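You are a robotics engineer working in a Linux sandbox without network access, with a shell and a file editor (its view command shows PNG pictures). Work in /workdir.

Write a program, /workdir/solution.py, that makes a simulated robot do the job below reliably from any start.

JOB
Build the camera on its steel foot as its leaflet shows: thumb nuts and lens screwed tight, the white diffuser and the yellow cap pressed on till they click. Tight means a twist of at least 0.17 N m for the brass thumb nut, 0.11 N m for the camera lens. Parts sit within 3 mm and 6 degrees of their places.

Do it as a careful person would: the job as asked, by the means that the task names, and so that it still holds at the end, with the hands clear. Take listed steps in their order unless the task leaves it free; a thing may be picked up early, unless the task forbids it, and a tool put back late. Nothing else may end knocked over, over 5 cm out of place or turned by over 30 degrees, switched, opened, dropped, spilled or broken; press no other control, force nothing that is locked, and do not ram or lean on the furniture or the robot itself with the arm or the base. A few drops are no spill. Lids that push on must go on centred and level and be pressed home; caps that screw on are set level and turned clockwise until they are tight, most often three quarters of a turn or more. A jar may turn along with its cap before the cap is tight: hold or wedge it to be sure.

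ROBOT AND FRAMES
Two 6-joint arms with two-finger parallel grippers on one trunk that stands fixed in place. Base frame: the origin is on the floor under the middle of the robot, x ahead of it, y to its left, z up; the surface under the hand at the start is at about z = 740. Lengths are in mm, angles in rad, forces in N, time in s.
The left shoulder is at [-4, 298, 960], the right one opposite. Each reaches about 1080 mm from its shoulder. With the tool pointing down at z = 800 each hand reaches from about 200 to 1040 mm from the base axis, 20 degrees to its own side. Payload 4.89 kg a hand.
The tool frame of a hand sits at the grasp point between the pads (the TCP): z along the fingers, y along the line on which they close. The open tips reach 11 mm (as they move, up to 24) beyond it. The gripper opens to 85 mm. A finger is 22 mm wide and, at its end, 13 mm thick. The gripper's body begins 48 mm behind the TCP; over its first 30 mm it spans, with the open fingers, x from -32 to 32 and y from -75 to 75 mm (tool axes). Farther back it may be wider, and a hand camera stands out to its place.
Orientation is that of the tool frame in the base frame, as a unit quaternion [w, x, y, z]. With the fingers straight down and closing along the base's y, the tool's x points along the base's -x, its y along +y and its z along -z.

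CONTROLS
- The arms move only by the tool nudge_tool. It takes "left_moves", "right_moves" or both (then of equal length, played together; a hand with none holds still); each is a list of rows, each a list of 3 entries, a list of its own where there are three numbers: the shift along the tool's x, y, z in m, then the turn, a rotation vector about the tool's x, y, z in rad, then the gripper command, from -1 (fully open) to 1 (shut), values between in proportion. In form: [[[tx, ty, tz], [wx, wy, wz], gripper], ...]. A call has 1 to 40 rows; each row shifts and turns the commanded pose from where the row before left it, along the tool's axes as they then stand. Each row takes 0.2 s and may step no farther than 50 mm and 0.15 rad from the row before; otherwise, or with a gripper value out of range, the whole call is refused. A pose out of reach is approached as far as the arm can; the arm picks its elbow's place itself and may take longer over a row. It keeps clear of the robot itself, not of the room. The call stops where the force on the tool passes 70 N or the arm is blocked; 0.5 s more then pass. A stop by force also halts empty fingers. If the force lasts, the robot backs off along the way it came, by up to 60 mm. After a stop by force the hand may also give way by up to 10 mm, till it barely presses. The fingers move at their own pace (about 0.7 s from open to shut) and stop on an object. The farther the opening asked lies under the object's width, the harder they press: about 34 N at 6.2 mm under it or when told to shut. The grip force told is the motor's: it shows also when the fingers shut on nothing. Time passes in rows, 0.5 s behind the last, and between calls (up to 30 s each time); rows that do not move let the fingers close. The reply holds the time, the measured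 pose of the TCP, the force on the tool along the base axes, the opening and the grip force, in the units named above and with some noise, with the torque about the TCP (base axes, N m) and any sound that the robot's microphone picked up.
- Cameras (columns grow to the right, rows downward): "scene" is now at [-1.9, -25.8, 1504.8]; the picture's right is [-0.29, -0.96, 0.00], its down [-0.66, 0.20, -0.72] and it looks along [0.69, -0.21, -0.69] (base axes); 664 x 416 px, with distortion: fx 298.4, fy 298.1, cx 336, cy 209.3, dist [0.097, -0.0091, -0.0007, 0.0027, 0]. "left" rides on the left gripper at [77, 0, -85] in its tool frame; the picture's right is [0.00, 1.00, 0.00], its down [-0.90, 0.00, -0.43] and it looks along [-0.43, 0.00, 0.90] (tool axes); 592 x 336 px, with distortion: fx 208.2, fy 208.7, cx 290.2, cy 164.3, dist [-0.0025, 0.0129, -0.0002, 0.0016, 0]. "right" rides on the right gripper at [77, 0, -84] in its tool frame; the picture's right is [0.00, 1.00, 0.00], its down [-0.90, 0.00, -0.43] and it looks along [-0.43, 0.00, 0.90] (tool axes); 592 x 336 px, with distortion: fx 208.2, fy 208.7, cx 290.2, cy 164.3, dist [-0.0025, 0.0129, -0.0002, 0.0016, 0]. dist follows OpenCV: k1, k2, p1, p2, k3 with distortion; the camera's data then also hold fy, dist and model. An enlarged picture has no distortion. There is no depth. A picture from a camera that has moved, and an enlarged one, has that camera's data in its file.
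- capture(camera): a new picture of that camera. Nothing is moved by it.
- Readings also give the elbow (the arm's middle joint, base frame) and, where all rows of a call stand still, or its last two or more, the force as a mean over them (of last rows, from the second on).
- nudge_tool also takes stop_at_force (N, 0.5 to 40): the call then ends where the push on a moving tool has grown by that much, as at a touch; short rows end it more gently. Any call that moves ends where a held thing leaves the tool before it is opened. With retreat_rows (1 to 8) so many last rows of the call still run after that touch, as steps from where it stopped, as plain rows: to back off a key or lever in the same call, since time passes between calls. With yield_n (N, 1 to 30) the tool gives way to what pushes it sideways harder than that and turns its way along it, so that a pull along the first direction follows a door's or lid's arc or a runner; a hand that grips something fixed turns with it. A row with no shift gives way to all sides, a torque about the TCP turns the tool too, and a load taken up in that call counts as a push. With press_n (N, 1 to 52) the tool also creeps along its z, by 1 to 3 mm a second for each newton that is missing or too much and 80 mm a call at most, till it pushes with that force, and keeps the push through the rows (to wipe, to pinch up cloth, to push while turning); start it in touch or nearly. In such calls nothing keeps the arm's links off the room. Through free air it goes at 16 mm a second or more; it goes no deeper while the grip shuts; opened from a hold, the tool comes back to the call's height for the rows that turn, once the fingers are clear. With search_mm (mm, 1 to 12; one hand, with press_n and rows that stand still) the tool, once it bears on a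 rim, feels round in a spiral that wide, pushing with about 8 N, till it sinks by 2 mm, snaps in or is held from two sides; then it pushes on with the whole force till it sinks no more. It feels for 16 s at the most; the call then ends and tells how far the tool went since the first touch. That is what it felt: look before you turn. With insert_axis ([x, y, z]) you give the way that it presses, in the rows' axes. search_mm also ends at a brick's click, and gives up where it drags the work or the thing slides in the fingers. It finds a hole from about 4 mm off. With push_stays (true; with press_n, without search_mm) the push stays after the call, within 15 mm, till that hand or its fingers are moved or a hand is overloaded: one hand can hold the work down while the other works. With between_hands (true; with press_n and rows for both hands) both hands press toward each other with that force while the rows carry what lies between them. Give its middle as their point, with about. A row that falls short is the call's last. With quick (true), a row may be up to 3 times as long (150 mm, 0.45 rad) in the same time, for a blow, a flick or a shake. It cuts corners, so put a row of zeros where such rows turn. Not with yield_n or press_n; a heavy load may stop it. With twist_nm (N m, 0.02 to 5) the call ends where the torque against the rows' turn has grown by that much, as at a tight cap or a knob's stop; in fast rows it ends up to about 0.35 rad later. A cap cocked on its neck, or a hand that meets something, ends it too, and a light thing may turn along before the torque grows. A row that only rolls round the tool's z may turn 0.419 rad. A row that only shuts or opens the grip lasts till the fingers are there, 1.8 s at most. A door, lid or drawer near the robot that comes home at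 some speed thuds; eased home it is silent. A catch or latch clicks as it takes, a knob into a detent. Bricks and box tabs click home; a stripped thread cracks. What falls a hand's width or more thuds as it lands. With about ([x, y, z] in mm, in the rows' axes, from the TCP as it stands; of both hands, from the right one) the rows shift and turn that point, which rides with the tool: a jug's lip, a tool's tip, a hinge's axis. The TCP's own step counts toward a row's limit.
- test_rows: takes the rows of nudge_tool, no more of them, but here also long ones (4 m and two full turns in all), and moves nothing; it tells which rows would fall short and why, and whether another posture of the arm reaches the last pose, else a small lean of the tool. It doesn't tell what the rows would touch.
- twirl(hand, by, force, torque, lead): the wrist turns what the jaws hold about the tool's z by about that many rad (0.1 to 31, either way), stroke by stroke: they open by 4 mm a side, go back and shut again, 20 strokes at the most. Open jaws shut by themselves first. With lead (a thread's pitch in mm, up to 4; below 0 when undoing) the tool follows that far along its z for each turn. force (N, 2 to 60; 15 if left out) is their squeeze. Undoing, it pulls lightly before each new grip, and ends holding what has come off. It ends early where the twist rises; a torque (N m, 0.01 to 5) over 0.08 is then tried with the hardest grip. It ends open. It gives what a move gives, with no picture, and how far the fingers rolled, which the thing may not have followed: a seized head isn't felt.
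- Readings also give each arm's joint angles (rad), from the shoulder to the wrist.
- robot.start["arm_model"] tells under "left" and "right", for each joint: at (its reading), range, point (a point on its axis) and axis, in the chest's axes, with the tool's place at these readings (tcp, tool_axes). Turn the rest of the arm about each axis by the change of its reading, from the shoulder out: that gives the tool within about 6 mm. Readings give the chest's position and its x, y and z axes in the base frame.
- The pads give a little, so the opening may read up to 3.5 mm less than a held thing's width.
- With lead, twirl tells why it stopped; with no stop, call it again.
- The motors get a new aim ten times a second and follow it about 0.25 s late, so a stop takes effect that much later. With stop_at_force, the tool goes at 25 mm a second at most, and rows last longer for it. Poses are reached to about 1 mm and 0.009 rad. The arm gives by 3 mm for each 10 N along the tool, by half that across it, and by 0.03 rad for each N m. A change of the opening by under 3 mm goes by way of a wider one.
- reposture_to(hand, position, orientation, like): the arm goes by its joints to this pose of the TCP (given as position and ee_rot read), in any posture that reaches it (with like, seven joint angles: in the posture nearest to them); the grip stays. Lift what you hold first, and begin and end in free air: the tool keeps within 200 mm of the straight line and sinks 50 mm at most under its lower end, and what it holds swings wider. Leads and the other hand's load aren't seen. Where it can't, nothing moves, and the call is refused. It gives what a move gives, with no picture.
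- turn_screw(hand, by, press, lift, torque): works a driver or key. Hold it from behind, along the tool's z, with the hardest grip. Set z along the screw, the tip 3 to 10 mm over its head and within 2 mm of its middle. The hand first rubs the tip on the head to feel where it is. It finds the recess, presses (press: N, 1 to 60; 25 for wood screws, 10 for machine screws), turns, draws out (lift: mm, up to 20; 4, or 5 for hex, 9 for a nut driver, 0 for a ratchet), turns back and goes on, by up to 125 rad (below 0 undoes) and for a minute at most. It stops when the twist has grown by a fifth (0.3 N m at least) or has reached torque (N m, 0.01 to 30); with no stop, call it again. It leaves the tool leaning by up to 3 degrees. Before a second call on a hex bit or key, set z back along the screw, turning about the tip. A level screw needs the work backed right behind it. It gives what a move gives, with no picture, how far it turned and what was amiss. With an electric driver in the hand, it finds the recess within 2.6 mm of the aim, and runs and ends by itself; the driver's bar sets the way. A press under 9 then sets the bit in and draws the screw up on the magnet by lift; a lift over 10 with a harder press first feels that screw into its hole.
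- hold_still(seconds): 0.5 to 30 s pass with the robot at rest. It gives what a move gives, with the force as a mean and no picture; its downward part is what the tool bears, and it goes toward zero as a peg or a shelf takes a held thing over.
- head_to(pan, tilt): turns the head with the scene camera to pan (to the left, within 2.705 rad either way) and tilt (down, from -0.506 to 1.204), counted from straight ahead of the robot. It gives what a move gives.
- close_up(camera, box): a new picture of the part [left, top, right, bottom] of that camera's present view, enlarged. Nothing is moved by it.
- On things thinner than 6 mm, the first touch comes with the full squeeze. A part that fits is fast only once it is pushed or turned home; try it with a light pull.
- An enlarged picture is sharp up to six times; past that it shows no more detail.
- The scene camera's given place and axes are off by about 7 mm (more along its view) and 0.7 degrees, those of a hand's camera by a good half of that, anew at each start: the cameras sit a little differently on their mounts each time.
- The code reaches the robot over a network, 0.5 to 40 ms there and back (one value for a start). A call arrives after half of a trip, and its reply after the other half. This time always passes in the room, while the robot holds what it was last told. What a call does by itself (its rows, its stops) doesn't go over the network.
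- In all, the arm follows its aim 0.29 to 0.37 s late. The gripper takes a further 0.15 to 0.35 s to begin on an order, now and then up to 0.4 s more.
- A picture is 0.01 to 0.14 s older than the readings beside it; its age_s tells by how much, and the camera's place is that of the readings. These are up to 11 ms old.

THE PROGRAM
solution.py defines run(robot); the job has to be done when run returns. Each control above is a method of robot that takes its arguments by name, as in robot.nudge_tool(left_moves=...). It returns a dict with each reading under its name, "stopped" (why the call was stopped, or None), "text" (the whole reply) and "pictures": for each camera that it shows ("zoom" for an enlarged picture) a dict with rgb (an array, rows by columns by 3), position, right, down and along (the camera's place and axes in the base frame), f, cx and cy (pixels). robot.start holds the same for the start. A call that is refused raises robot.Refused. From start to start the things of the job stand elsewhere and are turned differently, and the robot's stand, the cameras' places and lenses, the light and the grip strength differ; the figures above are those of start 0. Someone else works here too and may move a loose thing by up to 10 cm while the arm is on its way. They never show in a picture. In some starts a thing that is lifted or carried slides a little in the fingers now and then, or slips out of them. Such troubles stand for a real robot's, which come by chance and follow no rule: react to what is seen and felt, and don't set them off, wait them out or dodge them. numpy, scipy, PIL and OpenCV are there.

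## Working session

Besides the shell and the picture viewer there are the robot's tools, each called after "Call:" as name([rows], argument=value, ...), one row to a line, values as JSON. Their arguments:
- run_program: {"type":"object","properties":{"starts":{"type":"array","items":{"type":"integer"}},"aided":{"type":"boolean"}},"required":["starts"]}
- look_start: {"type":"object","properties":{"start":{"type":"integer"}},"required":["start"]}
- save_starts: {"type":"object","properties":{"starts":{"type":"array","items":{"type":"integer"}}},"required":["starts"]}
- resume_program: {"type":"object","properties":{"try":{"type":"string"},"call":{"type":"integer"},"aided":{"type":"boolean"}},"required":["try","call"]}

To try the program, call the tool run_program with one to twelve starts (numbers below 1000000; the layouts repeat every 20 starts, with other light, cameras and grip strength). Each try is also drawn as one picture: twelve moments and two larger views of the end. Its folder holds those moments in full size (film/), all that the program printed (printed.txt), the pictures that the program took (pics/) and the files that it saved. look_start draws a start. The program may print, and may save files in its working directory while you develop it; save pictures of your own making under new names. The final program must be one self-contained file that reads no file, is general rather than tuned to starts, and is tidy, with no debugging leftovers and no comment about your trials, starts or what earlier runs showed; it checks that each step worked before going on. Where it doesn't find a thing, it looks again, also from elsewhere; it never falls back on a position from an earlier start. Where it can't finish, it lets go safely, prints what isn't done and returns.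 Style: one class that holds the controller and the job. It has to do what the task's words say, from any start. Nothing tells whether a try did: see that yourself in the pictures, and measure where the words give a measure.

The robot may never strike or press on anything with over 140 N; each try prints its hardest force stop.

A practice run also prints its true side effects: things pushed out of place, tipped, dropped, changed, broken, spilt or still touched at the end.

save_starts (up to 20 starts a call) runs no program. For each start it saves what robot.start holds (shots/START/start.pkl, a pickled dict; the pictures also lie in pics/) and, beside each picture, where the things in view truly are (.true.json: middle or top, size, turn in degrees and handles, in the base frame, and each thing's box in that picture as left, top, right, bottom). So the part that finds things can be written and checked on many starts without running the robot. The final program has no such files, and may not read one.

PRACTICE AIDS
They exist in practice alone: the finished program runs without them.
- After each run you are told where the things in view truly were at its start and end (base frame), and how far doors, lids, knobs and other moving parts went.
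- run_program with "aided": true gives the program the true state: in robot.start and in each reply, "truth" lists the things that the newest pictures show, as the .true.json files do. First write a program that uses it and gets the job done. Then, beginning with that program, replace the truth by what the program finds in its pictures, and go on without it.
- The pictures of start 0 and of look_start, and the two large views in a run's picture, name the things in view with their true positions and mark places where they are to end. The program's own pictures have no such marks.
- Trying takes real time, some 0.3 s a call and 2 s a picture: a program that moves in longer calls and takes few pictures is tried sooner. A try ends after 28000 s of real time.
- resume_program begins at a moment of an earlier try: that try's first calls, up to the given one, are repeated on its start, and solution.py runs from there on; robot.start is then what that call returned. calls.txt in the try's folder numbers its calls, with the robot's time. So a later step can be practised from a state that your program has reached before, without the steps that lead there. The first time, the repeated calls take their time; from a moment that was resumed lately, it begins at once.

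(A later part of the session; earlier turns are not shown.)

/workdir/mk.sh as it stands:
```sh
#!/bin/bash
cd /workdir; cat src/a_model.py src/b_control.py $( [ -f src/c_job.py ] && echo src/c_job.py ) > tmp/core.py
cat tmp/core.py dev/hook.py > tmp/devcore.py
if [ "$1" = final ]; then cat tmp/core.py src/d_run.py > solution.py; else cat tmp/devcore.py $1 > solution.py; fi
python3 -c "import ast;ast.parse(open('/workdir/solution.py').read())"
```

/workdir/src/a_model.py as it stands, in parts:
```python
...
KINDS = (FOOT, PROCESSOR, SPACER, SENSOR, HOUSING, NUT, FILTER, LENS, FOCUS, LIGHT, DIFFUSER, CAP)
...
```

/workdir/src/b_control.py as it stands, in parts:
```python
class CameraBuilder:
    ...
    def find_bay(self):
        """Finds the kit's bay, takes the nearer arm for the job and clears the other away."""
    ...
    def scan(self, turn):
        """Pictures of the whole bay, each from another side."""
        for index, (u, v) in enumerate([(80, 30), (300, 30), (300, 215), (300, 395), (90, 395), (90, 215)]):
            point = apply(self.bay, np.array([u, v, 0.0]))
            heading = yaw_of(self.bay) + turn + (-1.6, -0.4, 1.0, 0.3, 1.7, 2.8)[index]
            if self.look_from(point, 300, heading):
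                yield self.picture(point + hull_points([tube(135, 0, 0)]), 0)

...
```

```bash
cd /workdir && cat src/b_control.py; cat dev/hook.py; cat dev/r_survey.py
```

```text
class CameraBuilder:
    """Drives one arm with its hand camera, and builds the camera with it."""

    def __init__(self, robot):
        self.robot = robot
        self.reading = robot.start
        self.bay = None
        self.items = []
        self.load = None
        self.surveyed = False
        self.camera_fix = np.eye(4)
        self.done = []
        self.use_hand('left')

    # ------------------------------------------------------------ the arm

    def use_hand(self, hand):
        self.hand = hand
        self.aim, self.doubt = self.tool, 0.3
        self.opening = FULL_OPENING
        model = self.robot.start['arm_model'][hand]
        joints, left = np.array(model['point']), np.array(model['axis'][1])

        def in_plane(a, b):
            return np.linalg.norm(np.cross(joints[a] - joints[b], left))

        self.arm = Record(base=joints[0] + self.robot.start['chest position'],
                          offset=(joints[5] - joints[0]) @ left, upper=in_plane(3, 1),
                          fore=in_plane(4, 3), wrist=np.hypot(*(joints[6] - joints[5])[:2]),
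                          tool=joints[5, 2] - model['tcp'][2])

    @property
    def tool(self):
        w, x, y, z = self.reading[self.hand + '_ee_rot']
        return pose_at(self.reading[self.hand + '_position'], Rotation.from_quat([x, y, z, w]).as_rotvec())

    @property
    def gap(self):
        """The measured opening of the fingers."""
        return self.reading[self.hand + '_opening']

    def send(self, poses, opening=None, **options):
        """Steps the commanded pose through `poses`; returns why the arm stopped, or None."""
        if opening is not None:
            self.opening = float(np.clip(opening, 0, FULL_OPENING))
        rows, length = [], 0.0
        for pose in poses:
            step = between(self.aim, pose)
            rows.append([(step[:3, 3] / 1000).round(7).tolist(), turn_of(step).round(7).tolist(),
                         1 - 2 * self.opening / FULL_OPENING])
            self.aim, length = pose, length + np.linalg.norm(step[:3, 3])
        for first in range(0, len(rows), 40):
            self.reading = self.robot.nudge_tool(**{self.hand + '_moves': rows[first:first + 40]}, **options)
            if self.reading['stopped']:
                break
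        self.doubt += 0.1 + (0.004 * length) ** 2
        self.track(bool(self.reading['stopped'] or options))
        return self.reading['stopped']

    def track(self, lost):
        """Draws the idea of the commanded pose toward the measured one."""
        error = between(self.aim, self.tool)
        if lost or np.linalg.norm(error[:3, 3]) > 5:
            self.aim, self.doubt = self.tool, 0.3
        else:
            share = self.doubt / (self.doubt + 0.3)
            self.aim = self.aim @ pose_at(share * error[:3, 3], 0.4 * turn_of(error))
            self.doubt *= 1 - share

    def line_to(self, pose, step=35.0):
        way, turn = pose[:3, 3] - self.aim[:3, 3], turn_of(between(self.aim, pose))
        count = int(max(np.linalg.norm(way) / step, np.linalg.norm(turn) / 0.14)) + 1
        return [pose_at(way * share) @ self.aim @ pose_at(turn=turn * share)
                for share in np.arange(1, count + 1) / count]

    def move(self, pose, step=35.0, **options):
        return self.send(self.line_to(pose, step), **options)

    def rise(self, height, step=20.0):
        return self.move(pose_at([0, 0, height]) @ self.aim, step)

    def set_fingers(self, opening):
        self.send([self.aim], opening)

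    def settle(self, pose, within=0.35, tries=6):
        """Goes to a pose and corrects the arm's small misses across the vertical."""
        for _ in range(tries):
            self.move(pose)
            miss = self.tool[:3, 3] - pose[:3, 3]
            if np.hypot(*miss[:2]) < within and abs(miss[2]) < 2 * within + 0.1 \
                    and np.linalg.norm(turn_of(between(pose, self.tool))) < 0.008:
                break

    def arm_balls(self, stances):
        """Balls that fill the arm at each stance, and how well it reaches there."""
        arm, axes = self.arm, stance_axes(stances)
        third = stances[:, :3] - arm.tool * axes[..., 2]
        x, y = (third - arm.base)[:, :2].T
        bearing = np.arctan2(y, x) - np.arcsin(np.clip(arm.offset / np.hypot(x, y), -1, 1))
        ahead = np.c_[np.cos(bearing), np.sin(bearing), 0 * bearing]
        left = np.cross([0, 0, 1], ahead)
        link = np.cross(axes[..., 2], left)
        link /= np.linalg.norm(link, axis=1, keepdims=True)
        second = third - arm.wrist * link
        first = second - arm.offset * left
        out, up = ((first - arm.base) * ahead).sum(1), first[:, 2] - arm.base[2]
        span = np.hypot(out, up)
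        slope = np.arctan2(up, out) + np.arccos(np.clip(
            (arm.upper ** 2 + span ** 2 - arm.fore ** 2) / (2 * arm.upper * span), -1, 1))
        elbow = arm.base + arm.upper * (ahead * np.cos(slope)[:, None] + np.outer(np.sin(slope), [0, 0, 1]))
        roll = np.arctan2((axes[..., 1] * link).sum(1), -(axes[..., 0] * link).sum(1))
        centres = [third, second, first, elbow] + [first + s * (elbow - first) for s in (0.2, 0.4, 0.6, 0.8)]
        reach = np.minimum.reduce([arm.upper + arm.fore - 5 - span, span - 200, 400 * (2.97 - abs(roll))])
        return np.stack(centres, 1), np.array([68, 68, 75, 92, 52, 52, 52, 60.0]), reach, bearing

    def clearance(self, stances, opening, skip=(), load=None):
        """The least room at each stance between arm, hand and load and all else (or the reach left)."""
        stances = np.atleast_2d(stances)
        balls = gripper_balls(opening)
        bulky = balls[:, 3] > 10
        if load is not None:
            rims = apply(load.pose, np.vstack([hull_points(load.item.part.solids)[::3], [[0, 0, 0]]]
                                              + [np.linspace(c, -c * [1, 1, -1] * [1, -1, 1], 8) for c in
                                                 hull_points(load.item.part.solids[:1])[:4]]))
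            balls = np.vstack([balls, np.c_[rims, np.full(len(rims), 4.0)]])
            bulky = np.r_[bulky, np.zeros(len(rims), bool)]
        centres, radii, reach, _ = self.arm_balls(stances)
        centres = np.concatenate(
            [stances[:, None, :3] + balls[:, :3] @ stance_axes(stances).swapaxes(1, 2), centres], 1)
        bulky, radii = np.r_[bulky, np.ones(len(radii), bool)], np.r_[balls[:, 3], radii]
        local = unapply(self.bay, centres)
        u, v, z = np.moveaxis(local, -1, 0)
        leaflet = (LEAFLET_U + LEAFLET_SLOPE * z - u) / np.hypot(1, LEAFLET_SLOPE)
        gaps = np.minimum.reduce([WALL_V - v, leaflet, np.where(bulky, z, np.inf)]
                                 + [gap_to(solid, local) for solid in FURNITURE + [UNSEEN] * (not self.surveyed)])
        low = z - radii < 170
        for item in self.items:
            if not any(item is other for other in skip) and (load is None or item is not load.item):
                near = low & (np.hypot(*np.moveaxis(centres[..., :2] - item.pose[:2, 3], -1, 0))
                              < item.part.radius + radii + 40)
                points = unapply(item.pose, centres[near])
                gaps[near] = np.minimum.reduce([gaps[near]] + [gap_to(s, points) for s in item.part.solids])
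        return np.minimum((gaps - radii).min(1), reach + 10 * (reach > 0))

    def unwound(self, stance):
        """The stance with its heading counted as the wrist can reach it."""
        bearing = self.arm_balls(stance[None])[3][0]
        return np.r_[stance[:3], bearing + wrap(stance[3] - bearing), stance[4]]

    def route(self, goal, skip=()):
        """The lowest clear way to a stance, up, across and down; None if there is none."""
        start, goal = self.unwound(stance_of(self.aim)), self.unwound(goal)
        opening = self.gap if self.load else self.opening
        ends = self.clearance(np.array([start, goal]), opening, skip, self.load)
        hubs = [apply(self.bay, np.array([u, v, 0.0]))[:2] for u, v in ((120, 200), (0, 150), (-120, 100))]
        best, best_room = None, -3.0
        for hub in [None] + hubs:
            for height in max(start[2], goal[2]) + np.array([0, 15, 30, 50, 75, 110]):
                corners = [start, np.r_[start[:2], height, start[3:]], np.r_[goal[:2], height, goal[3:]], goal]
                if hub is not None:
                    corners[2:2] = [np.r_[hub, height, start[3:]], np.r_[hub, height, start[3], 0],
                                    np.r_[hub, height, goal[3], 0], np.r_[hub, height, goal[3:]]]
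                path = stances_along(corners, 12.0, 0.08)
                ramps = [end + 0.3 * np.linalg.norm((path - at) * [1, 1, 0, 100, 100], axis=1) - 1
                         for end, at in zip(ends, (start, goal))]
                room = (self.clearance(path, opening, skip, self.load)
                        - np.minimum.reduce(ramps + [np.full(len(path), 10.0)])).min()
                if room >= 0:
                    return corners
                if room > best_room:
                    best, best_room = corners, room
        return best

    def travel(self, goal, opening=None, skip=()):
        """Goes to a stance along a clear way; tells whether it got there."""
        if opening is not None and opening < self.opening - 1:
            self.set_fingers(opening)
        corners = self.route(goal, skip)
        if corners is None:
            return False
        stopped = self.send([stance_pose(stance) for stance in stances_along(corners, 36.0, 0.13)[1:]])
        if opening is not None and opening > self.opening + 1 and not stopped:
            self.set_fingers(opening)
        return not stopped and np.linalg.norm(self.tool[:3, 3] - goal[:3]) < 8

    def draw_back(self):
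        """Pulls the hand up and back toward its own shoulder, out of the other's way."""
        out = (self.tool[:3, 3] - self.arm.base)[:2]
        place = self.arm.base[:2] + out * min(1.0, 380 / np.linalg.norm(out))
        self.move(pose_at(np.r_[place, TABLE + 360] - self.tool[:3, 3]) @ self.tool, 45)

    # ------------------------------------------------------------ looking

    def view_of(self, picture):
        """A view from the hand's camera, placed by the tool's reading and the calibration."""
        view = make_view(picture)
        view.tool = self.tool
        view.tool[:3, :3] = view.pose[:3, :3] @ CAMERA_AXES.T
        view.told[:3, 3] = apply(view.tool, CAMERA_PLACE)
        view.pose = view.told @ self.camera_fix
        view.hand = [(gripper_solids(self.gap), view.tool, 1.0)]
        return view

    def picture(self, points, margin=8.0):
        """An enlarged picture from the hand's camera that takes in the given points."""
        lens = self.robot.start['pictures'][self.hand]
        mount = pose_at(CAMERA_PLACE)
        mount[:3, :3] = CAMERA_AXES
        whole = Record(pose=self.tool @ mount @ self.camera_fix, f=lens['f'],
                       centre=np.array([lens['cx'], lens['cy']]))
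        size = np.array(lens['rgb'].shape[1::-1])
        pixels = np.clip(project(whole, points), 0, size)
        border = margin * whole.f / np.linalg.norm(points.mean(0) - whole.pose[:3, 3])
        half = size / 2 * np.clip(((np.ptp(pixels, axis=0) + 2 * border) / size).max(), 1 / 6, 0.9)
        middle = np.clip((pixels.min(0) + pixels.max(0)) / 2, half, size - half)
        window = np.r_[middle - half, middle + half].round().astype(int).tolist()
        return self.view_of(self.robot.close_up(camera=self.hand, box=window)['pictures']['zoom'])

    def look_from(self, point, distance, heading, slant=0.25):
        """Puts the camera where it looks down on a point, as near to the heading as it can."""
        grid = np.meshgrid(heading + np.linspace(-np.pi, np.pi, 24, endpoint=False),
                           [-0.6, -0.4, -0.2, 0, 0.2, 0.4, 0.6], [1, 1.2, 1.45])
        headings, leans, farther = (g.ravel() for g in grid)
        stances = np.c_[np.zeros((len(leans), 3)), headings, leans]
        sights = CAMERA_PLACE + np.outer(distance * farther, [-np.sin(slant), 0, np.cos(slant)])
        stances[:, :3] = point - np.einsum('nij,nj->ni', stance_axes(stances), sights)
        cost = 0.4 * abs(headings - heading) + 1.5 * abs(leans) + abs(leans + slant) + 2 * farther
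        cost[self.clearance(stances, self.gap, load=self.load) < 14] = np.inf
        return any(self.travel(stances[i]) for i in np.argsort(cost)[:4] if cost[i] < np.inf)

    def bodies(self, but=()):
        """The known things that may hide others."""
        return [(item.part.solids, item.pose, 0.5) for item in self.items
                if not any(item is other for other in but) and not (self.load and item is self.load.item)]

    def near_bodies(self, item, pose=None):
        pose = item.pose if pose is None else pose
        return [body for body in self.bodies([item]) if np.linalg.norm(body[1][:2, 3] - pose[:2, 3]) < 150]

    def find_bay(self):
        """Finds the kit's bay, takes the nearer arm for the job and clears the other away."""
        pictures, views = self.robot.start['pictures'], []
        for hand in ('left', 'right'):
            self.use_hand(hand)
            views.append(self.view_of(pictures[hand]))
        self.bay = find_tape(views)
        for hand in ('right', 'left'):
            if self.bay is None:
                self.use_hand(hand)
                self.draw_back()
                views.append(self.view_of(self.robot.capture(camera=hand)['pictures'][hand]))
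                views.append(make_view(self.robot.capture(camera='scene')['pictures']['scene']))
                self.bay = find_tape(views[:-1]) if find_tape(views[:-1]) is not None else find_tape(views)
        if self.bay is None:
            raise RuntimeError("the kit's place on the bench was not found")
        middle, distances = apply(self.bay, np.array([120.0, 230.0, 0.0])), {}
        for hand in ('left', 'right'):
            self.use_hand(hand)
            distances[hand] = np.linalg.norm(middle - self.arm.base)
        self.use_hand(max(distances, key=distances.get))
        self.draw_back()
        self.use_hand(min(distances, key=distances.get))

    def scan(self, turn):
        """Pictures of the whole bay, each from another side."""
        for index, (u, v) in enumerate([(80, 30), (300, 30), (300, 215), (300, 395), (90, 395), (90, 215)]):
            point = apply(self.bay, np.array([u, v, 0.0]))
            heading = yaw_of(self.bay) + turn + (-1.6, -0.4, 1.0, 0.3, 1.7, 2.8)[index]
            if self.look_from(point, 300, heading):
                yield self.picture(point + hull_points([tube(135, 0, 0)]), 0)

    def sightings(self, views, part):
        """Places where a part shows in the views, the surest first, as (score, pose)."""
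        found = []
        for view in views:
            found += search_foot(view, self.bay, self.bodies(self.of_kind(FOOT))) if part is FOOT \
                else search_part(view, part, self.bay)
        found.sort(key=lambda result: -result[0])
        places = []
        for score, pose in found:
            if all(np.linalg.norm(pose[:3, 3] - other[:3, 3]) > 12 + part.radius for _, other in places):
                same = [s for s, other in found if np.linalg.norm(pose[:3, 3] - other[:3, 3]) < 16]
                places.append((score + 0.15 * sum(same[1:3]), pose))
        return sorted((place for place in places if place[0] > 0.5), key=lambda place: -place[0])

    def of_kind(self, part):
        return [item for item in self.items if item.part is part]

    def is_free(self, part, pose, but=None):
        """Whether no other known thing stands at a place."""
        return all(gap_to(item.part.solids[0], unapply(item.pose, pose[:3, 3] + [0, 0, 1])) > 0.4 * part.width
                   for item in self.items if item is not but)

    def take_stock(self, views):
        """Enters the parts that the views show; tells whether all are there."""
        self.items = []
        for parts in (KINDS[1:], KINDS[:1]):
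            found = [(score, part, pose) for part in parts for score, pose in self.sightings(views, part)]
            for _, part, pose in sorted(found, key=lambda result: -result[0]):
                if len(self.of_kind(part)) < part.count and self.is_free(part, pose):
                    self.items.append(Record(part=part, pose=pose, placed=False))
        return len(self.items) == sum(part.count for part in KINDS)

    def calibrate(self, views, reach):
        """Fits the camera's true seat on the hand, along with all parts, to views from many sides."""
        items = [item for item in self.items if item.part is not FOOT]
        pairs = [(view, i) for view in views for i, item in enumerate(items)
                 if in_picture(view, project(view, item.pose[:3, 3]), 0)]
        seen = {}
        for index, near in enumerate(np.geomspace(reach, 0.7, 12)):
            matrix = np.diag(np.r_[[0.04] * 3, [5e3] * 3, np.tile([0.01, 0.01, 20], len(items))])
            vector = np.zeros(len(matrix))
            vector[:6] = -matrix[:6, :6] @ np.r_[self.camera_fix[:3, 3], turn_of(self.camera_fix)]
            for number, (view, i) in enumerate(pairs):
                item = items[i]
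                if index in (0, 6):
                    seen[number] = edges_seen(view, item.part, item.pose, self.near_bodies(item))
                terms = edge_terms(view, item.part, item.pose, near, seen[number])
                if terms and (index < 8 or support(terms) > 0.5):
                    slopes = np.c_[terms.camera, terms.part[:, :2], terms.part[:, 5] * bool(item.part.grips)]
                    where = np.r_[0:6, 6 + 3 * i:9 + 3 * i]
                    weighted = slopes.T * trust(terms, near)
                    matrix[np.ix_(where, where)] += weighted @ slopes
                    vector[where] += weighted @ terms.off
            step = np.linalg.solve(matrix, vector)
            self.camera_fix = self.camera_fix @ pose_at(step[:3], step[3:6])
            for item, (x, y, yaw) in zip(items, step[6:].reshape(-1, 3)):
                item.pose = item.pose @ pose_at([x, y, 0], [0, 0, yaw])
            for view in views:
                view.pose = view.told @ self.camera_fix

    def roughly_calibrate(self, views):
        """A first fit of the camera's seat, from where each part shows in each view."""
        rows, offsets = [], []
        for item in self.items:
            if item.part.tint in HUES:
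                slopes, places = [], []
                for view in views:
                    for score, pose in search_part(view, item.part, self.bay):
                        if score > 0.5 and np.linalg.norm(pose[:3, 3] - item.pose[:3, 3]) < 22:
                            ray = pose[:3, 3] - view.pose[:3, 3]
                            flatten = np.c_[np.eye(2), -ray[:2] / ray[2]]
                            axes = view.pose[:3, :3]
                            slopes.append(flatten @ np.c_[axes, np.cross(axes.T, ray).T])
                            places.append(pose[:2, 3])
                if places:
                    rows.append(np.vstack(np.array(slopes) - np.mean(slopes, axis=0)))
                    offsets.append((np.mean(places, axis=0) - np.array(places)).ravel())
        rows, offsets, step = np.vstack(rows), np.hstack(offsets), np.zeros(6)
        for scale in (8, 3, 1.5):
            weighted = rows.T / (1 + ((rows @ step - offsets) / scale) ** 2)
            step = np.linalg.solve(weighted @ rows + np.diag([0.04] * 3 + [1e4] * 3), weighted @ offsets)
        self.camera_fix = self.camera_fix @ pose_at(step[:3], step[3:])
        for view in views:
            view.pose = view.told @ self.camera_fix

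    def survey(self):
        """Finds all parts, and calibrates the hand's camera on them."""
        views = []
        for turn in (0.0, 1.3, -1.3):
            views += self.scan(turn)
            if turn == 0:
                self.take_stock(views)
                self.roughly_calibrate(views)
            if self.take_stock(views):
                break
        else:
            missing = [part.name for part in KINDS if len(self.of_kind(part)) < part.count]
            raise RuntimeError('not found on the bench: ' + ', '.join(missing))
        self.calibrate(views, 3.0)
        self.surveyed = True
        middle = apply(self.bay, np.array([100.0, 150.0, 0.0]))
        crisp = [item for item in self.items if item.part in (PROCESSOR, SENSOR, FOCUS, DIFFUSER, CAP, NUT)]
        target = min(crisp, key=lambda item: np.linalg.norm(item.pose[:3, 3] - middle))
        for turn, slant in ((2.1, 0.55), (0.0, 0.2), (-2.1, 0.5)):
            if self.look_from(target.pose[:3, 3], 165, yaw_of(self.bay) + turn, slant):
                views.append(self.picture(apply(target.pose, hull_points(target.part.solids)), 14))
        self.calibrate(views, 1.8)
        bay = find_tape(views)
        if bay is not None and np.linalg.norm(bay[:3, 3] - self.bay[:3, 3]) < 40:
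            self.bay = bay
        self.foot = self.of_kind(FOOT)[0]
        self.foot.placed = True
        self.foot.pose, _ = fit_edges(views, FOOT, self.foot.pose, lying_spread(FOOT), 3, self.bodies([self.foot]))


# ---- development hooks
import pickle, time, traceback
np.set_printoptions(precision=2, suppress=True, linewidth=170)
TRUE = dict(zip(['camera foot','processor board','brass spacer','sensor board','camera housing','brass thumb nut','colour filter','camera lens','focus ring','light ring','diffuser ring','dust cap'], KINDS))
class Dev(CameraBuilder):
    pics = None
    def view_of(self, picture):
        if self.pics is None: self.pics = []
        view = super().view_of(picture)
        view.index = len(self.pics)
        self.pics.append(dict(pic=picture, hand=self.hand, reading={k: v for k, v in self.reading.items() if k.startswith(self.hand)}, fix=self.camera_fix, tag='%.0fs' % self.reading['time_s'], bay=self.bay,
                              items=[(KINDS.index(i.part) if i.part in KINDS else -1, i.pose, i.placed) for i in self.items],
                              load=self.load and (KINDS.index(self.load.item.part), self.load.pose)))
        return view
    def dump(self):
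        pickle.dump(self.pics, open('log.pkl', 'wb'))
def run(robot):
    b = Dev(robot)
    try:
        b.find_bay(); print(b.hand, b.bay[:2, 3], yaw_of(b.bay))
        b.survey()
        print('fix', b.camera_fix[:3, 3], turn_of(b.camera_fix) * 1000, b.bay[:2, 3])
    except Exception:
        traceback.print_exc(file=__import__('sys').stdout)
    b.dump()
```

Call:
run_program(starts=[0,2,11,14], aided=true)

```text
start 0: the program ran to its end; ended at 137 s after 39 calls; force stops 0; side effects: none; picture: runs/007_start0/film.png
truly, at the start (base frame, mm): camera foot middle [806.0, -177.0, 773.0], turned -147.0 degrees; processor board middle [1054.0, -184.0, 748.0], turned 135.0 degrees; brass spacer middle [554.0, -286.0, 749.0], turned 6.0 degrees; brass spacer middle [565.0, -403.0, 749.0], turned 143.0 degrees; sensor board middle [874.0, -258.0, 747.0], turned -126.0 degrees; camera housing middle [700.0, -447.0, 764.0], turned 118.0 degrees; colour filter middle [591.0, -249.0, 747.0], turned 29.0 degrees; focus ring middle [941.0, -189.0, 746.0], turned 110.0 degrees; light ring middle [957.0, -298.0, 750.0], turned -163.0 degrees; brass thumb nut middle [843.0, -4.0, 747.0], turned -153.0 degrees; brass thumb nut middle [636.0, -344.0, 747.0], turned -130.0 degrees; camera lens middle [683.0, -281.0, 772.0], turned -165.0 degrees; diffuser ring middle [882.0, -398.0, 744.0], turned -125.0 degrees; dust cap middle [787.0, -356.0, 746.0], turned -13.0 degrees; blue lead middle [493.0, -439.0, 743.0]; blue plug middle [575.0, -497.0, 746.0], turned -135.0 degrees
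truly, at the end (base frame, mm): camera foot middle [806.0, -177.0, 773.0], turned -147.0 degrees; processor board middle [1054.0, -184.0, 748.0], turned 135.0 degrees; brass spacer middle [554.0, -286.0, 749.0], turned 6.0 degrees; brass spacer middle [565.0, -403.0, 749.0], turned 143.0 degrees; sensor board middle [874.0, -258.0, 747.0], turned -126.0 degrees; camera housing middle [700.0, -447.0, 764.0], turned 118.0 degrees; colour filter middle [591.0, -249.0, 747.0], turned 29.0 degrees; focus ring middle [941.0, -189.0, 746.0], turned 110.0 degrees; light ring middle [957.0, -298.0, 750.0], turned -163.0 degrees; brass thumb nut middle [843.0, -4.0, 747.0], turned -153.0 degrees; brass thumb nut middle [636.0, -344.0, 747.0], turned -130.0 degrees; camera lens middle [683.0, -281.0, 772.0], turned -165.0 degrees; diffuser ring middle [882.0, -398.0, 744.0], turned -125.0 degrees; dust cap middle [787.0, -356.0, 746.0], turned -13.0 degrees; blue lead middle [493.0, -439.0, 743.0]; blue plug middle [575.0, -497.0, 746.0], turned -135.0 degrees
right [ 500.56 -277.8 ] -0.789948100136358
Traceback (most recent call last):
  File "solution.py", line 1010, in run
    b.survey()
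    ~~~~~~~~^^
  File "solution.py", line 972, in survey
    raise RuntimeError('not found on the bench: ' + ', '.join(missing))
RuntimeError: not found on the bench: light ring

start 2: the program ran to its end; ended at 180 s after 45 calls; force stops 0; side effects: none; picture: runs/007_start2/film.png
truly, at the start (base frame, mm): camera foot middle [610.0, 406.0, 773.0], turned 123.0 degrees; processor board middle [649.0, 708.0, 748.0], turned 162.0 degrees; brass spacer middle [600.0, 273.0, 749.0], turned -55.0 degrees; brass spacer middle [681.0, 225.0, 749.0], turned -129.0 degrees; sensor board middle [812.0, 644.0, 747.0], turned -89.0 degrees; camera housing middle [768.0, 297.0, 764.0], turned 88.0 degrees; colour filter middle [637.0, 242.0, 747.0], turned -157.0 degrees; focus ring middle [540.0, 600.0, 746.0], turned 146.0 degrees; light ring middle [814.0, 502.0, 750.0], turned -60.0 degrees; brass thumb nut middle [647.0, 563.0, 747.0], turned -147.0 degrees; brass thumb nut middle [727.0, 400.0, 747.0], turned -159.0 degrees; camera lens middle [610.0, 633.0, 772.0], turned 96.0 degrees; diffuser ring middle [834.0, 405.0, 744.0], turned 61.0 degrees; dust cap middle [710.0, 584.0, 746.0], turned 150.0 degrees; red lead middle [609.0, 58.0, 743.0]; yellow lead middle [610.0, -22.0, 743.0]
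truly, at the end (base frame, mm): camera foot middle [610.0, 406.0, 773.0], turned 123.0 degrees; processor board middle [649.0, 708.0, 748.0], turned 162.0 degrees; brass spacer middle [600.0, 273.0, 749.0], turned -55.0 degrees; brass spacer middle [681.0, 225.0, 749.0], turned -129.0 degrees; sensor board middle [812.0, 644.0, 747.0], turned -89.0 degrees; camera housing middle [768.0, 297.0, 764.0], turned 88.0 degrees; colour filter middle [637.0, 242.0, 747.0], turned -157.0 degrees; focus ring middle [540.0, 600.0, 746.0], turned 146.0 degrees; light ring middle [814.0, 502.0, 750.0], turned -60.0 degrees; brass thumb nut middle [647.0, 563.0, 747.0], turned -147.0 degrees; brass thumb nut middle [727.0, 400.0, 747.0], turned -159.0 degrees; camera lens middle [610.0, 633.0, 772.0], turned 96.0 degrees; diffuser ring middle [834.0, 405.0, 744.0], turned 61.0 degrees; dust cap middle [710.0, 584.0, 746.0], turned 150.0 degrees; blue plug middle [708.0, 155.0, 746.0], turned -90.0 degrees; blue plug middle [708.0, 121.0, 746.0], turned -90.0 degrees
left [507.  253.9] 0.003804624780821419
fix [ 2.57 -1.34 -1.85] [5.41 2.13 0.44] [503.   257.38]

start 11: the program ran to its end; ended at 132 s after 32 calls; force stops 0; side effects: none; picture: runs/007_start11/film.png
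truly, at the start (base frame, mm): camera foot middle [561.0, 579.0, 773.0], turned 92.0 degrees; processor board middle [720.0, 541.0, 748.0], turned -12.0 degrees; brass spacer middle [582.0, 291.0, 749.0], turned 87.0 degrees; brass spacer middle [793.0, 270.0, 749.0], turned -51.0 degrees; sensor board middle [690.0, 167.0, 747.0], turned -157.0 degrees; camera housing middle [703.0, 348.0, 764.0], turned 59.0 degrees; colour filter middle [683.0, 256.0, 747.0], turned 67.0 degrees; focus ring middle [590.0, 400.0, 746.0], turned -166.0 degrees; light ring middle [838.0, 573.0, 750.0], turned -81.0 degrees; brass thumb nut middle [788.0, 370.0, 747.0], turned 7.0 degrees; brass thumb nut middle [742.0, 639.0, 747.0], turned -56.0 degrees; camera lens middle [699.0, 463.0, 772.0], turned 44.0 degrees; diffuser ring middle [867.0, 433.0, 744.0], turned 31.0 degrees; dust cap middle [875.0, 285.0, 746.0], turned 1.0 degrees; blue lead middle [610.0, 89.0, 743.0]; red lead middle [609.0, 8.0, 743.0]
truly, at the end (base frame, mm): camera foot middle [561.0, 579.0, 773.0], turned 92.0 degrees; processor board middle [720.0, 541.0, 748.0], turned -12.0 degrees; brass spacer middle [582.0, 291.0, 749.0], turned 87.0 degrees; brass spacer middle [793.0, 270.0, 749.0], turned -51.0 degrees; sensor board middle [690.0, 167.0, 747.0], turned -157.0 degrees; camera housing middle [703.0, 348.0, 764.0], turned 59.0 degrees; colour filter middle [683.0, 256.0, 747.0], turned 67.0 degrees; focus ring middle [624.0, 471.0, 746.0], turned -166.0 degrees; light ring middle [838.0, 573.0, 750.0], turned -81.0 degrees; brass thumb nut middle [788.0, 370.0, 747.0], turned 7.0 degrees; brass thumb nut middle [742.0, 639.0, 747.0], turned -56.0 degrees; camera lens middle [699.0, 463.0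, 772.0], turned 44.0 degrees; diffuser ring middle [867.0, 433.0, 744.0], turned 31.0 degrees; dust cap middle [875.0, 285.0, 746.0], turned 1.0 degrees; blue lead middle [610.0, 89.0, 743.0]; blue plug middle [708.0, 106.0, 746.0], turned -90.0 degrees
left [497.   210.19] -8.450288421849729e-05
fix [-4.11  1.75  5.98] [-6.98 -1.52 -5.29] [504.99 206.15]

start 14: the program ran to its end; ended at 141 s after 33 calls; force stops 0; side effects: none; picture: runs/007_start14/film.png
truly, at the start (base frame, mm): camera foot middle [819.0, -104.0, 773.0], turned -48.0 degrees; processor board middle [1035.0, -95.0, 748.0], turned -110.0 degrees; brass spacer middle [836.0, -406.0, 749.0], turned -31.0 degrees; brass spacer middle [741.0, -150.0, 749.0], turned 116.0 degrees; sensor board middle [946.0, 12.0, 747.0], turned 62.0 degrees; camera housing middle [651.0, -341.0, 764.0], turned 139.0 degrees; colour filter middle [785.0, -183.0, 747.0], turned 153.0 degrees; focus ring middle [912.0, -196.0, 746.0], turned -172.0 degrees; light ring middle [1041.0, -237.0, 750.0], turned -167.0 degrees; brass thumb nut middle [844.0, 34.0, 747.0], turned 66.0 degrees; brass thumb nut middle [859.0, -291.0, 747.0], turned -66.0 degrees; camera lens middle [788.0, -276.0, 772.0], turned -76.0 degrees; diffuser ring middle [966.0, -320.0, 744.0], turned -135.0 degrees; dust cap middle [732.0, -222.0, 746.0], turned -60.0 degrees; blue lead middle [564.0, -369.0, 743.0]; blue plug middle [646.0, -426.0, 746.0], turned -135.0 degrees
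truly, at the end (base frame, mm): camera foot middle [819.0, -104.0, 773.0], turned -48.0 degrees; processor board middle [1035.0, -95.0, 748.0], turned -110.0 degrees; brass spacer middle [836.0, -406.0, 749.0], turned -31.0 degrees; brass spacer middle [741.0, -150.0, 749.0], turned 116.0 degrees; sensor board middle [946.0, 12.0, 747.0], turned 62.0 degrees; camera housing middle [651.0, -341.0, 764.0], turned 139.0 degrees; colour filter middle [785.0, -183.0, 747.0], turned 153.0 degrees; focus ring middle [912.0, -196.0, 746.0], turned -172.0 degrees; light ring middle [1041.0, -237.0, 750.0], turned -167.0 degrees; brass thumb nut middle [844.0, 34.0, 747.0], turned 66.0 degrees; brass thumb nut middle [859.0, -291.0, 747.0], turned -66.0 degrees; camera lens middle [788.0, -276.0, 772.0], turned -76.0 degrees; dust cap middle [732.0, -222.0, 746.0], turned -60.0 degrees; blue plug middle [646.0, -426.0, 746.0], turned -135.0 degrees; blue lead middle [564.0, -369.0, 743.0]; blue plug middle [621.0, -451.0, 746.0], turned -135.0 degrees
right [ 567.3  -208.21] -0.7833070880845732
fix [ 1.69 -1.55 -1.43] [ 2.76 -2.16  0.82] [ 572.84 -209.5 ]
```

```bash
cd /workdir && cat tmp/bench.py tmp/mont.py tmp/fake.py; ls runs/007_start0 runs/007_start0/pics | head -60; cat runs/007_start0/calls.txt | cut -c1-200
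```

```text
import json,numpy as np,pickle,cv2
names=['camera foot','processor board','brass spacer','sensor board','camera housing','brass thumb nut','colour filter','camera lens','focus ring','light ring','diffuser ring','dust cap']
FA=(0,1,5,7,8,10,12,14,15,16)
def things(s):
    T={}
    for c in ('scene','left','right'):
        for t in json.load(open(f'/workdir/shots/{s}/pics/000_{c}.true.json'))['things']: T[(t['name'],tuple(t['centre']))]=t
    return list(T.values())
def bench(s):
    a=-np.pi/4 if s%20 in FA else 0;R=np.array([[np.cos(a),-np.sin(a)],[np.sin(a),np.cos(a)]])
    for t in things(s%20):
        if 'lead' in t['name'] or 'plug' in t['name']:
            u,v=R.T@t['centre'][:2];k=['blue','red','yellow'].index(t['name'].split()[0])
            if 'lead' in t['name']: o=np.array([u-610,v+80*k-138])
            else:
                o=min((np.array([u-708,v+80*k-w]) for w in (155,121)),key=lambda o:abs(o[1]/50-round(o[1]/50)))
            o=np.round(o/50)*50+[505,251];return a,R,o
if __name__=='__main__':
  for s in range(20):
    a,R,o=bench(s);T=[t for t in things(s) if t['name'] in names];Q=np.array([R.T@t['centre'][:2]-o for t in T])
    f=[q for q,t in zip(Q,T) if t['name']=='camera foot'][0]
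    far=[(t['name'][:9],q.round().astype(int).tolist(),int(np.hypot(*(np.array(t['centre'][:2])-[60,-420 if a else 420])))) for q,t in zip(Q,T) if (np.hypot(*(np.array(t['centre'][:2])-[60,-420]))>985 if a else q[1]>430)]
    print(s,o,'foot',f.round(),'u',Q[:,0].min().round(),Q[:,0].max().round(),'v',Q[:,1].min().round(),Q[:,1].max().round(),far)
  L=pickle.load(open('/workdir/tmp/geo.pkl','rb'))
  H={}
  for s in range(20):
    d=pickle.load(open(f'/workdir/shots/{s}/start.pkl','rb'))
    for c in ('left','right'):
        im=d['pictures'][c]['rgb'].astype('f4');ch=im/(im.sum(2,keepdims=True)+1);w=np.median(ch[im.sum(2)>200],0);im=im/(3*w)
        a=(im[...,0]-.5*im[...,1]-.5*im[...,2])/(im.max(2)+12);b=.866*(im[...,1]-im[...,2])/(im.max(2)+12);m=np.hypot(a,b);h=np.degrees(np.arctan2(b,a))
        H.setdefault('white',[]).append((w[0]/w[1]*100,w[2]/w[1]))
        for t in json.load(open(f'/workdir/shots/{s}/pics/000_{c}.true.json'))['things']:
            if 'box' not in t: continue
            x0,y0,x1,y1=t['box'];mm=m[y0:y1,x0:x1]
            if mm.size>60 and (mm>.3).mean()>.3:
                k=mm>np.percentile(mm,70);H.setdefault(t['name'],[]).append((np.median(h[y0:y1,x0:x1][k]),np.median(mm[k])))
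  for k,v in H.items():
    if k in names+['white']: print(k,len(v),np.percentile(v,[0,10,50,90,100],axis=0).T.round(2).tolist())
import sys,pickle,numpy as np,cv2
from PIL import Image
def mont(ims,cols,path,scale=1.0,labels=None):
    out=[]
    H=max(i.shape[0] for i in ims);W=max(i.shape[1] for i in ims)
    for k,i in enumerate(ims):
        c=np.zeros((H,W,3),np.uint8); c[:i.shape[0],:i.shape[1]]=i if i.ndim==3 else i[...,None]
        if scale!=1: c=cv2.resize(c,None,fx=scale,fy=scale,interpolation=cv2.INTER_AREA if scale<1 else cv2.INTER_CUBIC)
        if labels: cv2.putText(c,str(labels[k]),(3,14),0,0.5,(255,255,0),1)
        out.append(c)
    while len(out)%cols: out.append(np.zeros_like(out[0]))
    Image.fromarray(np.vstack([np.hstack(out[i:i+cols]) for i in range(0,len(out),cols)])).save(path)
if __name__=='__main__':
    L=pickle.load(open(sys.argv[1],'rb'))
    a,b=int(sys.argv[2]),int(sys.argv[3]); cols=int(sys.argv[4]) if len(sys.argv)>4 else 3
    sc=float(sys.argv[5]) if len(sys.argv)>5 else 1
    L=list(enumerate(L))[a:b]
    mont([l['pic']['rgb'] for i,l in L],cols,'/workdir/tmp/m.png',sc,[f"{i} {l['tag']}" for i,l in L])
"""kinematic stand-in for planning checks"""
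import sys,pickle,time;sys.path[:0]=['/workdir/tmp']
from devcore import *
from bench import bench,things
class Fake:
    def __init__(s,k):
        s.start=pickle.load(open(f'/workdir/shots/{k}/start.pkl','rb'));s.r=dict(s.start);s.rows=0
        s.P={h:pose_at(s.r[h+'_position'],[0,np.pi,0]) for h in('left','right')}
    def nudge_tool(s,left_moves=None,right_moves=None,**k):
        h='left' if left_moves else 'right';rows=left_moves or right_moves;assert len(rows)<=40
        for t,w,g in rows:
            assert np.linalg.norm(t)<=.05 and (np.linalg.norm(w)<=.15 or np.linalg.norm(w[:2])==0),(t,w);s.P[h]=s.P[h]@pose_at(np.array(t)*1000,w);s.rows+=1
        q=Rotation.from_matrix(s.P[h][:3,:3]).as_quat();s.r=dict(s.r);s.r.update({h+'_position':s.P[h][:3,3].tolist(),h+'_ee_rot':[q[3],*q[:3]],h+'_opening':(1-g)*42.5});return s.r
def setup(k):
    f=Fake(k);b=Dev(f);a,R,o=bench(k);b.bay=pose_at([*(R@(o+[-3,4])),740],[0,0,a]);b.use_hand('right' if a else 'left')
    return f,b
def stock(b,k):
    b.items=[Record(part=TRUE[t['name']],pose=pose_at(t['centre'][:2]+[740],[0,0,np.radians(t['yaw'])]),placed=t['name']=='camera foot') for t in things(k) if t['name'] in TRUE];b.surveyed=True;b.foot=b.of_kind(FOOT)[0]
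if __name__=='__main__':
  for k in (0,2,11,14,18):
    f,b=setup(k);b.picture=lambda *a:(stance_of(b.tool),unapply(b.bay,b.tool[:3,3]));t=time.time()
    print(k,[(np.r_[v[1],v[0][3:]*57].round().astype(int).tolist()) for v in b.scan(0)],f.rows,round(time.time()-t,1))
runs/007_start0:
calls.txt
film
film.png
log.pkl
pics
printed.txt
solution.py

runs/007_start0/pics:
000_left.json
000_left.png
000_right.json
000_right.png
000_scene.json
000_scene.png
004_zoom.json
004_zoom.png
006_zoom.json
006_zoom.png
009_zoom.json
009_zoom.png
011_zoom.json
011_zoom.png
013_zoom.json
013_zoom.png
016_zoom.json
016_zoom.png
019_zoom.json
019_zoom.png
021_zoom.json
021_zoom.png
024_zoom.json
024_zoom.png
026_zoom.json
026_zoom.png
029_zoom.json
029_zoom.png
032_zoom.json
032_zoom.png
036_zoom.json
036_zoom.png
040_zoom.json
040_zoom.png
042_zoom.json
042_zoom.png
045_zoom.json
045_zoom.png
047_zoom.json
047_zoom.png
050_zoom.json
050_zoom.png
1 2.4 s nudge_tool
2 7.5 s nudge_tool
3 7.5 s close_up
4 10.6 s nudge_tool
5 10.6 s close_up
6 13.9 s nudge_tool
7 13.9 s close_up
8 15.9 s nudge_tool
9 16.0 s close_up
10 18.8 s nudge_tool
11 18.9 s close_up
12 21.9 s nudge_tool
13 21.9 s close_up
14 57.6 s nudge_tool
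15 57.6 s close_up
16 60.7 s nudge_tool
17 60.7 s close_up
18 64.0 s nudge_tool
19 64.0 s close_up
20 66.3 s nudge_tool
21 66.3 s close_up
22 69.6 s nudge_tool
23 69.6 s close_up
24 78.3 s nudge_tool
25 78.3 s close_up
26 112.3 s nudge_tool
27 113.5 s nudge_tool
28 113.5 s close_up
29 122.3 s nudge_tool
30 123.3 s nudge_tool
31 123.3 s close_up
32 126.7 s nudge_tool
33 126.7 s close_up
34 129.8 s nudge_tool
35 129.8 s close_up
36 133.9 s nudge_tool
37 133.9 s close_up
38 136.8 s nudge_tool
39 136.8 s close_up
```

```bash
cd /workdir && python3 tmp/mont.py runs/007_start0/log.pkl 2 14 3 0.9
```

```text
(no output)
```

View /workdir/tmp/m.png

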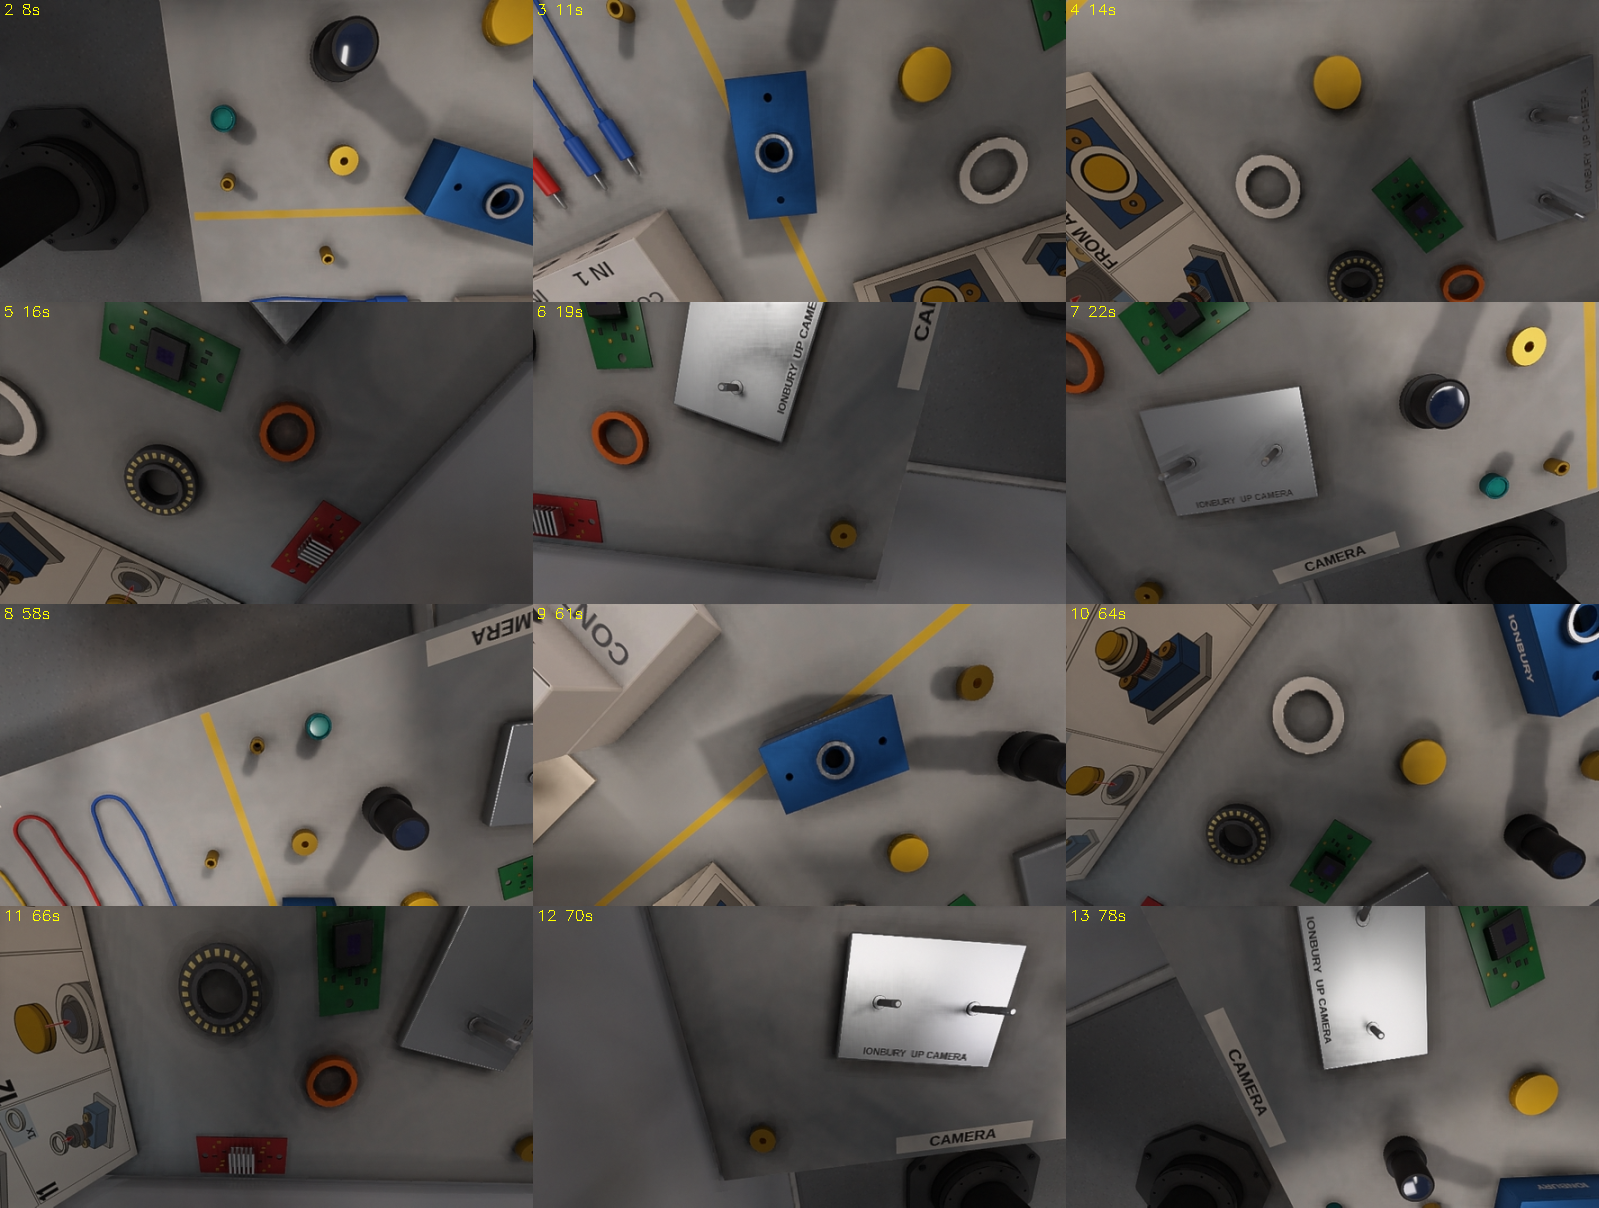

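```bash
cd /workdir && cat > dev/hook.py <<'EOF'


# ---- development hooks
import pickle, time, traceback, sys
np.set_printoptions(precision=2, suppress=True, linewidth=170)
TRUE = dict(zip(['camera foot','processor board','brass spacer','sensor board','camera housing','brass thumb nut','colour filter','camera lens','focus ring','light ring','diffuser ring','dust cap'], KINDS))
class Spy:
    def __init__(s, robot):
        s._r = robot; s.start = robot.start; s.Refused = getattr(robot, 'Refused', Exception); s.truth = robot.start.get('truth'); s.n = 0; s.calls = []
    def __getattr__(s, name):
        f = getattr(s._r, name)
        def call(**k):
            r = f(**k); s.n += 1
            if r.get('truth'): s.truth = r['truth']
            s.calls.append((s.n, name, k, {a: b for a, b in r.items() if a not in ('pictures', 'truth')}))
            return r
        return call
class Dev(CameraBuilder):
    pics = None
    def __init__(self, robot):
        super().__init__(Spy(robot))
    def view_of(self, picture):
        if self.pics is None: self.pics = []
        view = super().view_of(picture)
        view.index = len(self.pics)
        self.pics.append(dict(pic=picture, hand=self.hand, reading={k: v for k, v in self.reading.items() if k.startswith(self.hand)}, fix=self.camera_fix, tag='c%d %s' % (self.robot.n, sys._getframe(2).f_code.co_name), bay=self.bay,
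                              items=[(KINDS.index(i.part) if i.part in KINDS else -1, i.pose, i.placed) for i in self.items], truth=self.robot.truth,
                              load=self.load and (KINDS.index(self.load.item.part), self.load.pose)))
        return view
    def dump(self):
        pickle.dump(self.pics, open('log.pkl', 'wb'))
        pickle.dump(self.robot.calls, open('calls.pkl', 'wb'))
EOF
cat > dev/r_scan.py <<'EOF'
def run(robot):
    b = Dev(robot)
    try:
        b.find_bay()
        print(len(list(b.scan(0))))
    except Exception:
        traceback.print_exc(file=sys.stdout)
    b.dump()
EOF
./mk.sh dev/r_scan.py; cat shots/2/pics/000_left.true.json | head -c 900; df -h . | tail -1
```

```text
{"time_s": 0.0, "things": [{"name": "camera foot", "centre": [610.0, 406.0, 773.0], "size": [130.0, 90.0, 66.0], "yaw": 123.0, "tilt": 0, "foot_top_z": [740.0, 806.0], "box": [189, 178, 259, 232]}, {"name": "processor board", "centre": [649.0, 708.0, 748.0], "size": [88.0, 44.0, 15.0], "yaw": 162.0, "tilt": 0, "foot_top_z": [740.0, 755.0], "box": [338, 202, 362, 233]}, {"name": "brass spacer", "centre": [600.0, 273.0, 749.0], "size": [12.0, 12.0, 18.0], "yaw": -55.0, "tilt": 0, "foot_top_z": [740.0, 758.0], "box": [160, 198, 169, 208]}, {"name": "brass spacer", "centre": [681.0, 225.0, 749.0], "size": [12.0, 12.0, 18.0], "yaw": -129.0, "tilt": 0, "foot_top_z": [740.0, 758.0], "box": [149, 227, 158, 235]}, {"name": "sensor board", "centre": [812.0, 644.0, 747.0], "size": [88.0, 44.0, 13.0], "yaw": -89.0, "tilt": 0, "foot_top_z": [740.0, 753.0], "box": [306, 260, 339, 273]}, {"name": "came/dev/vda        252G  1.6G   80G   2% /
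```

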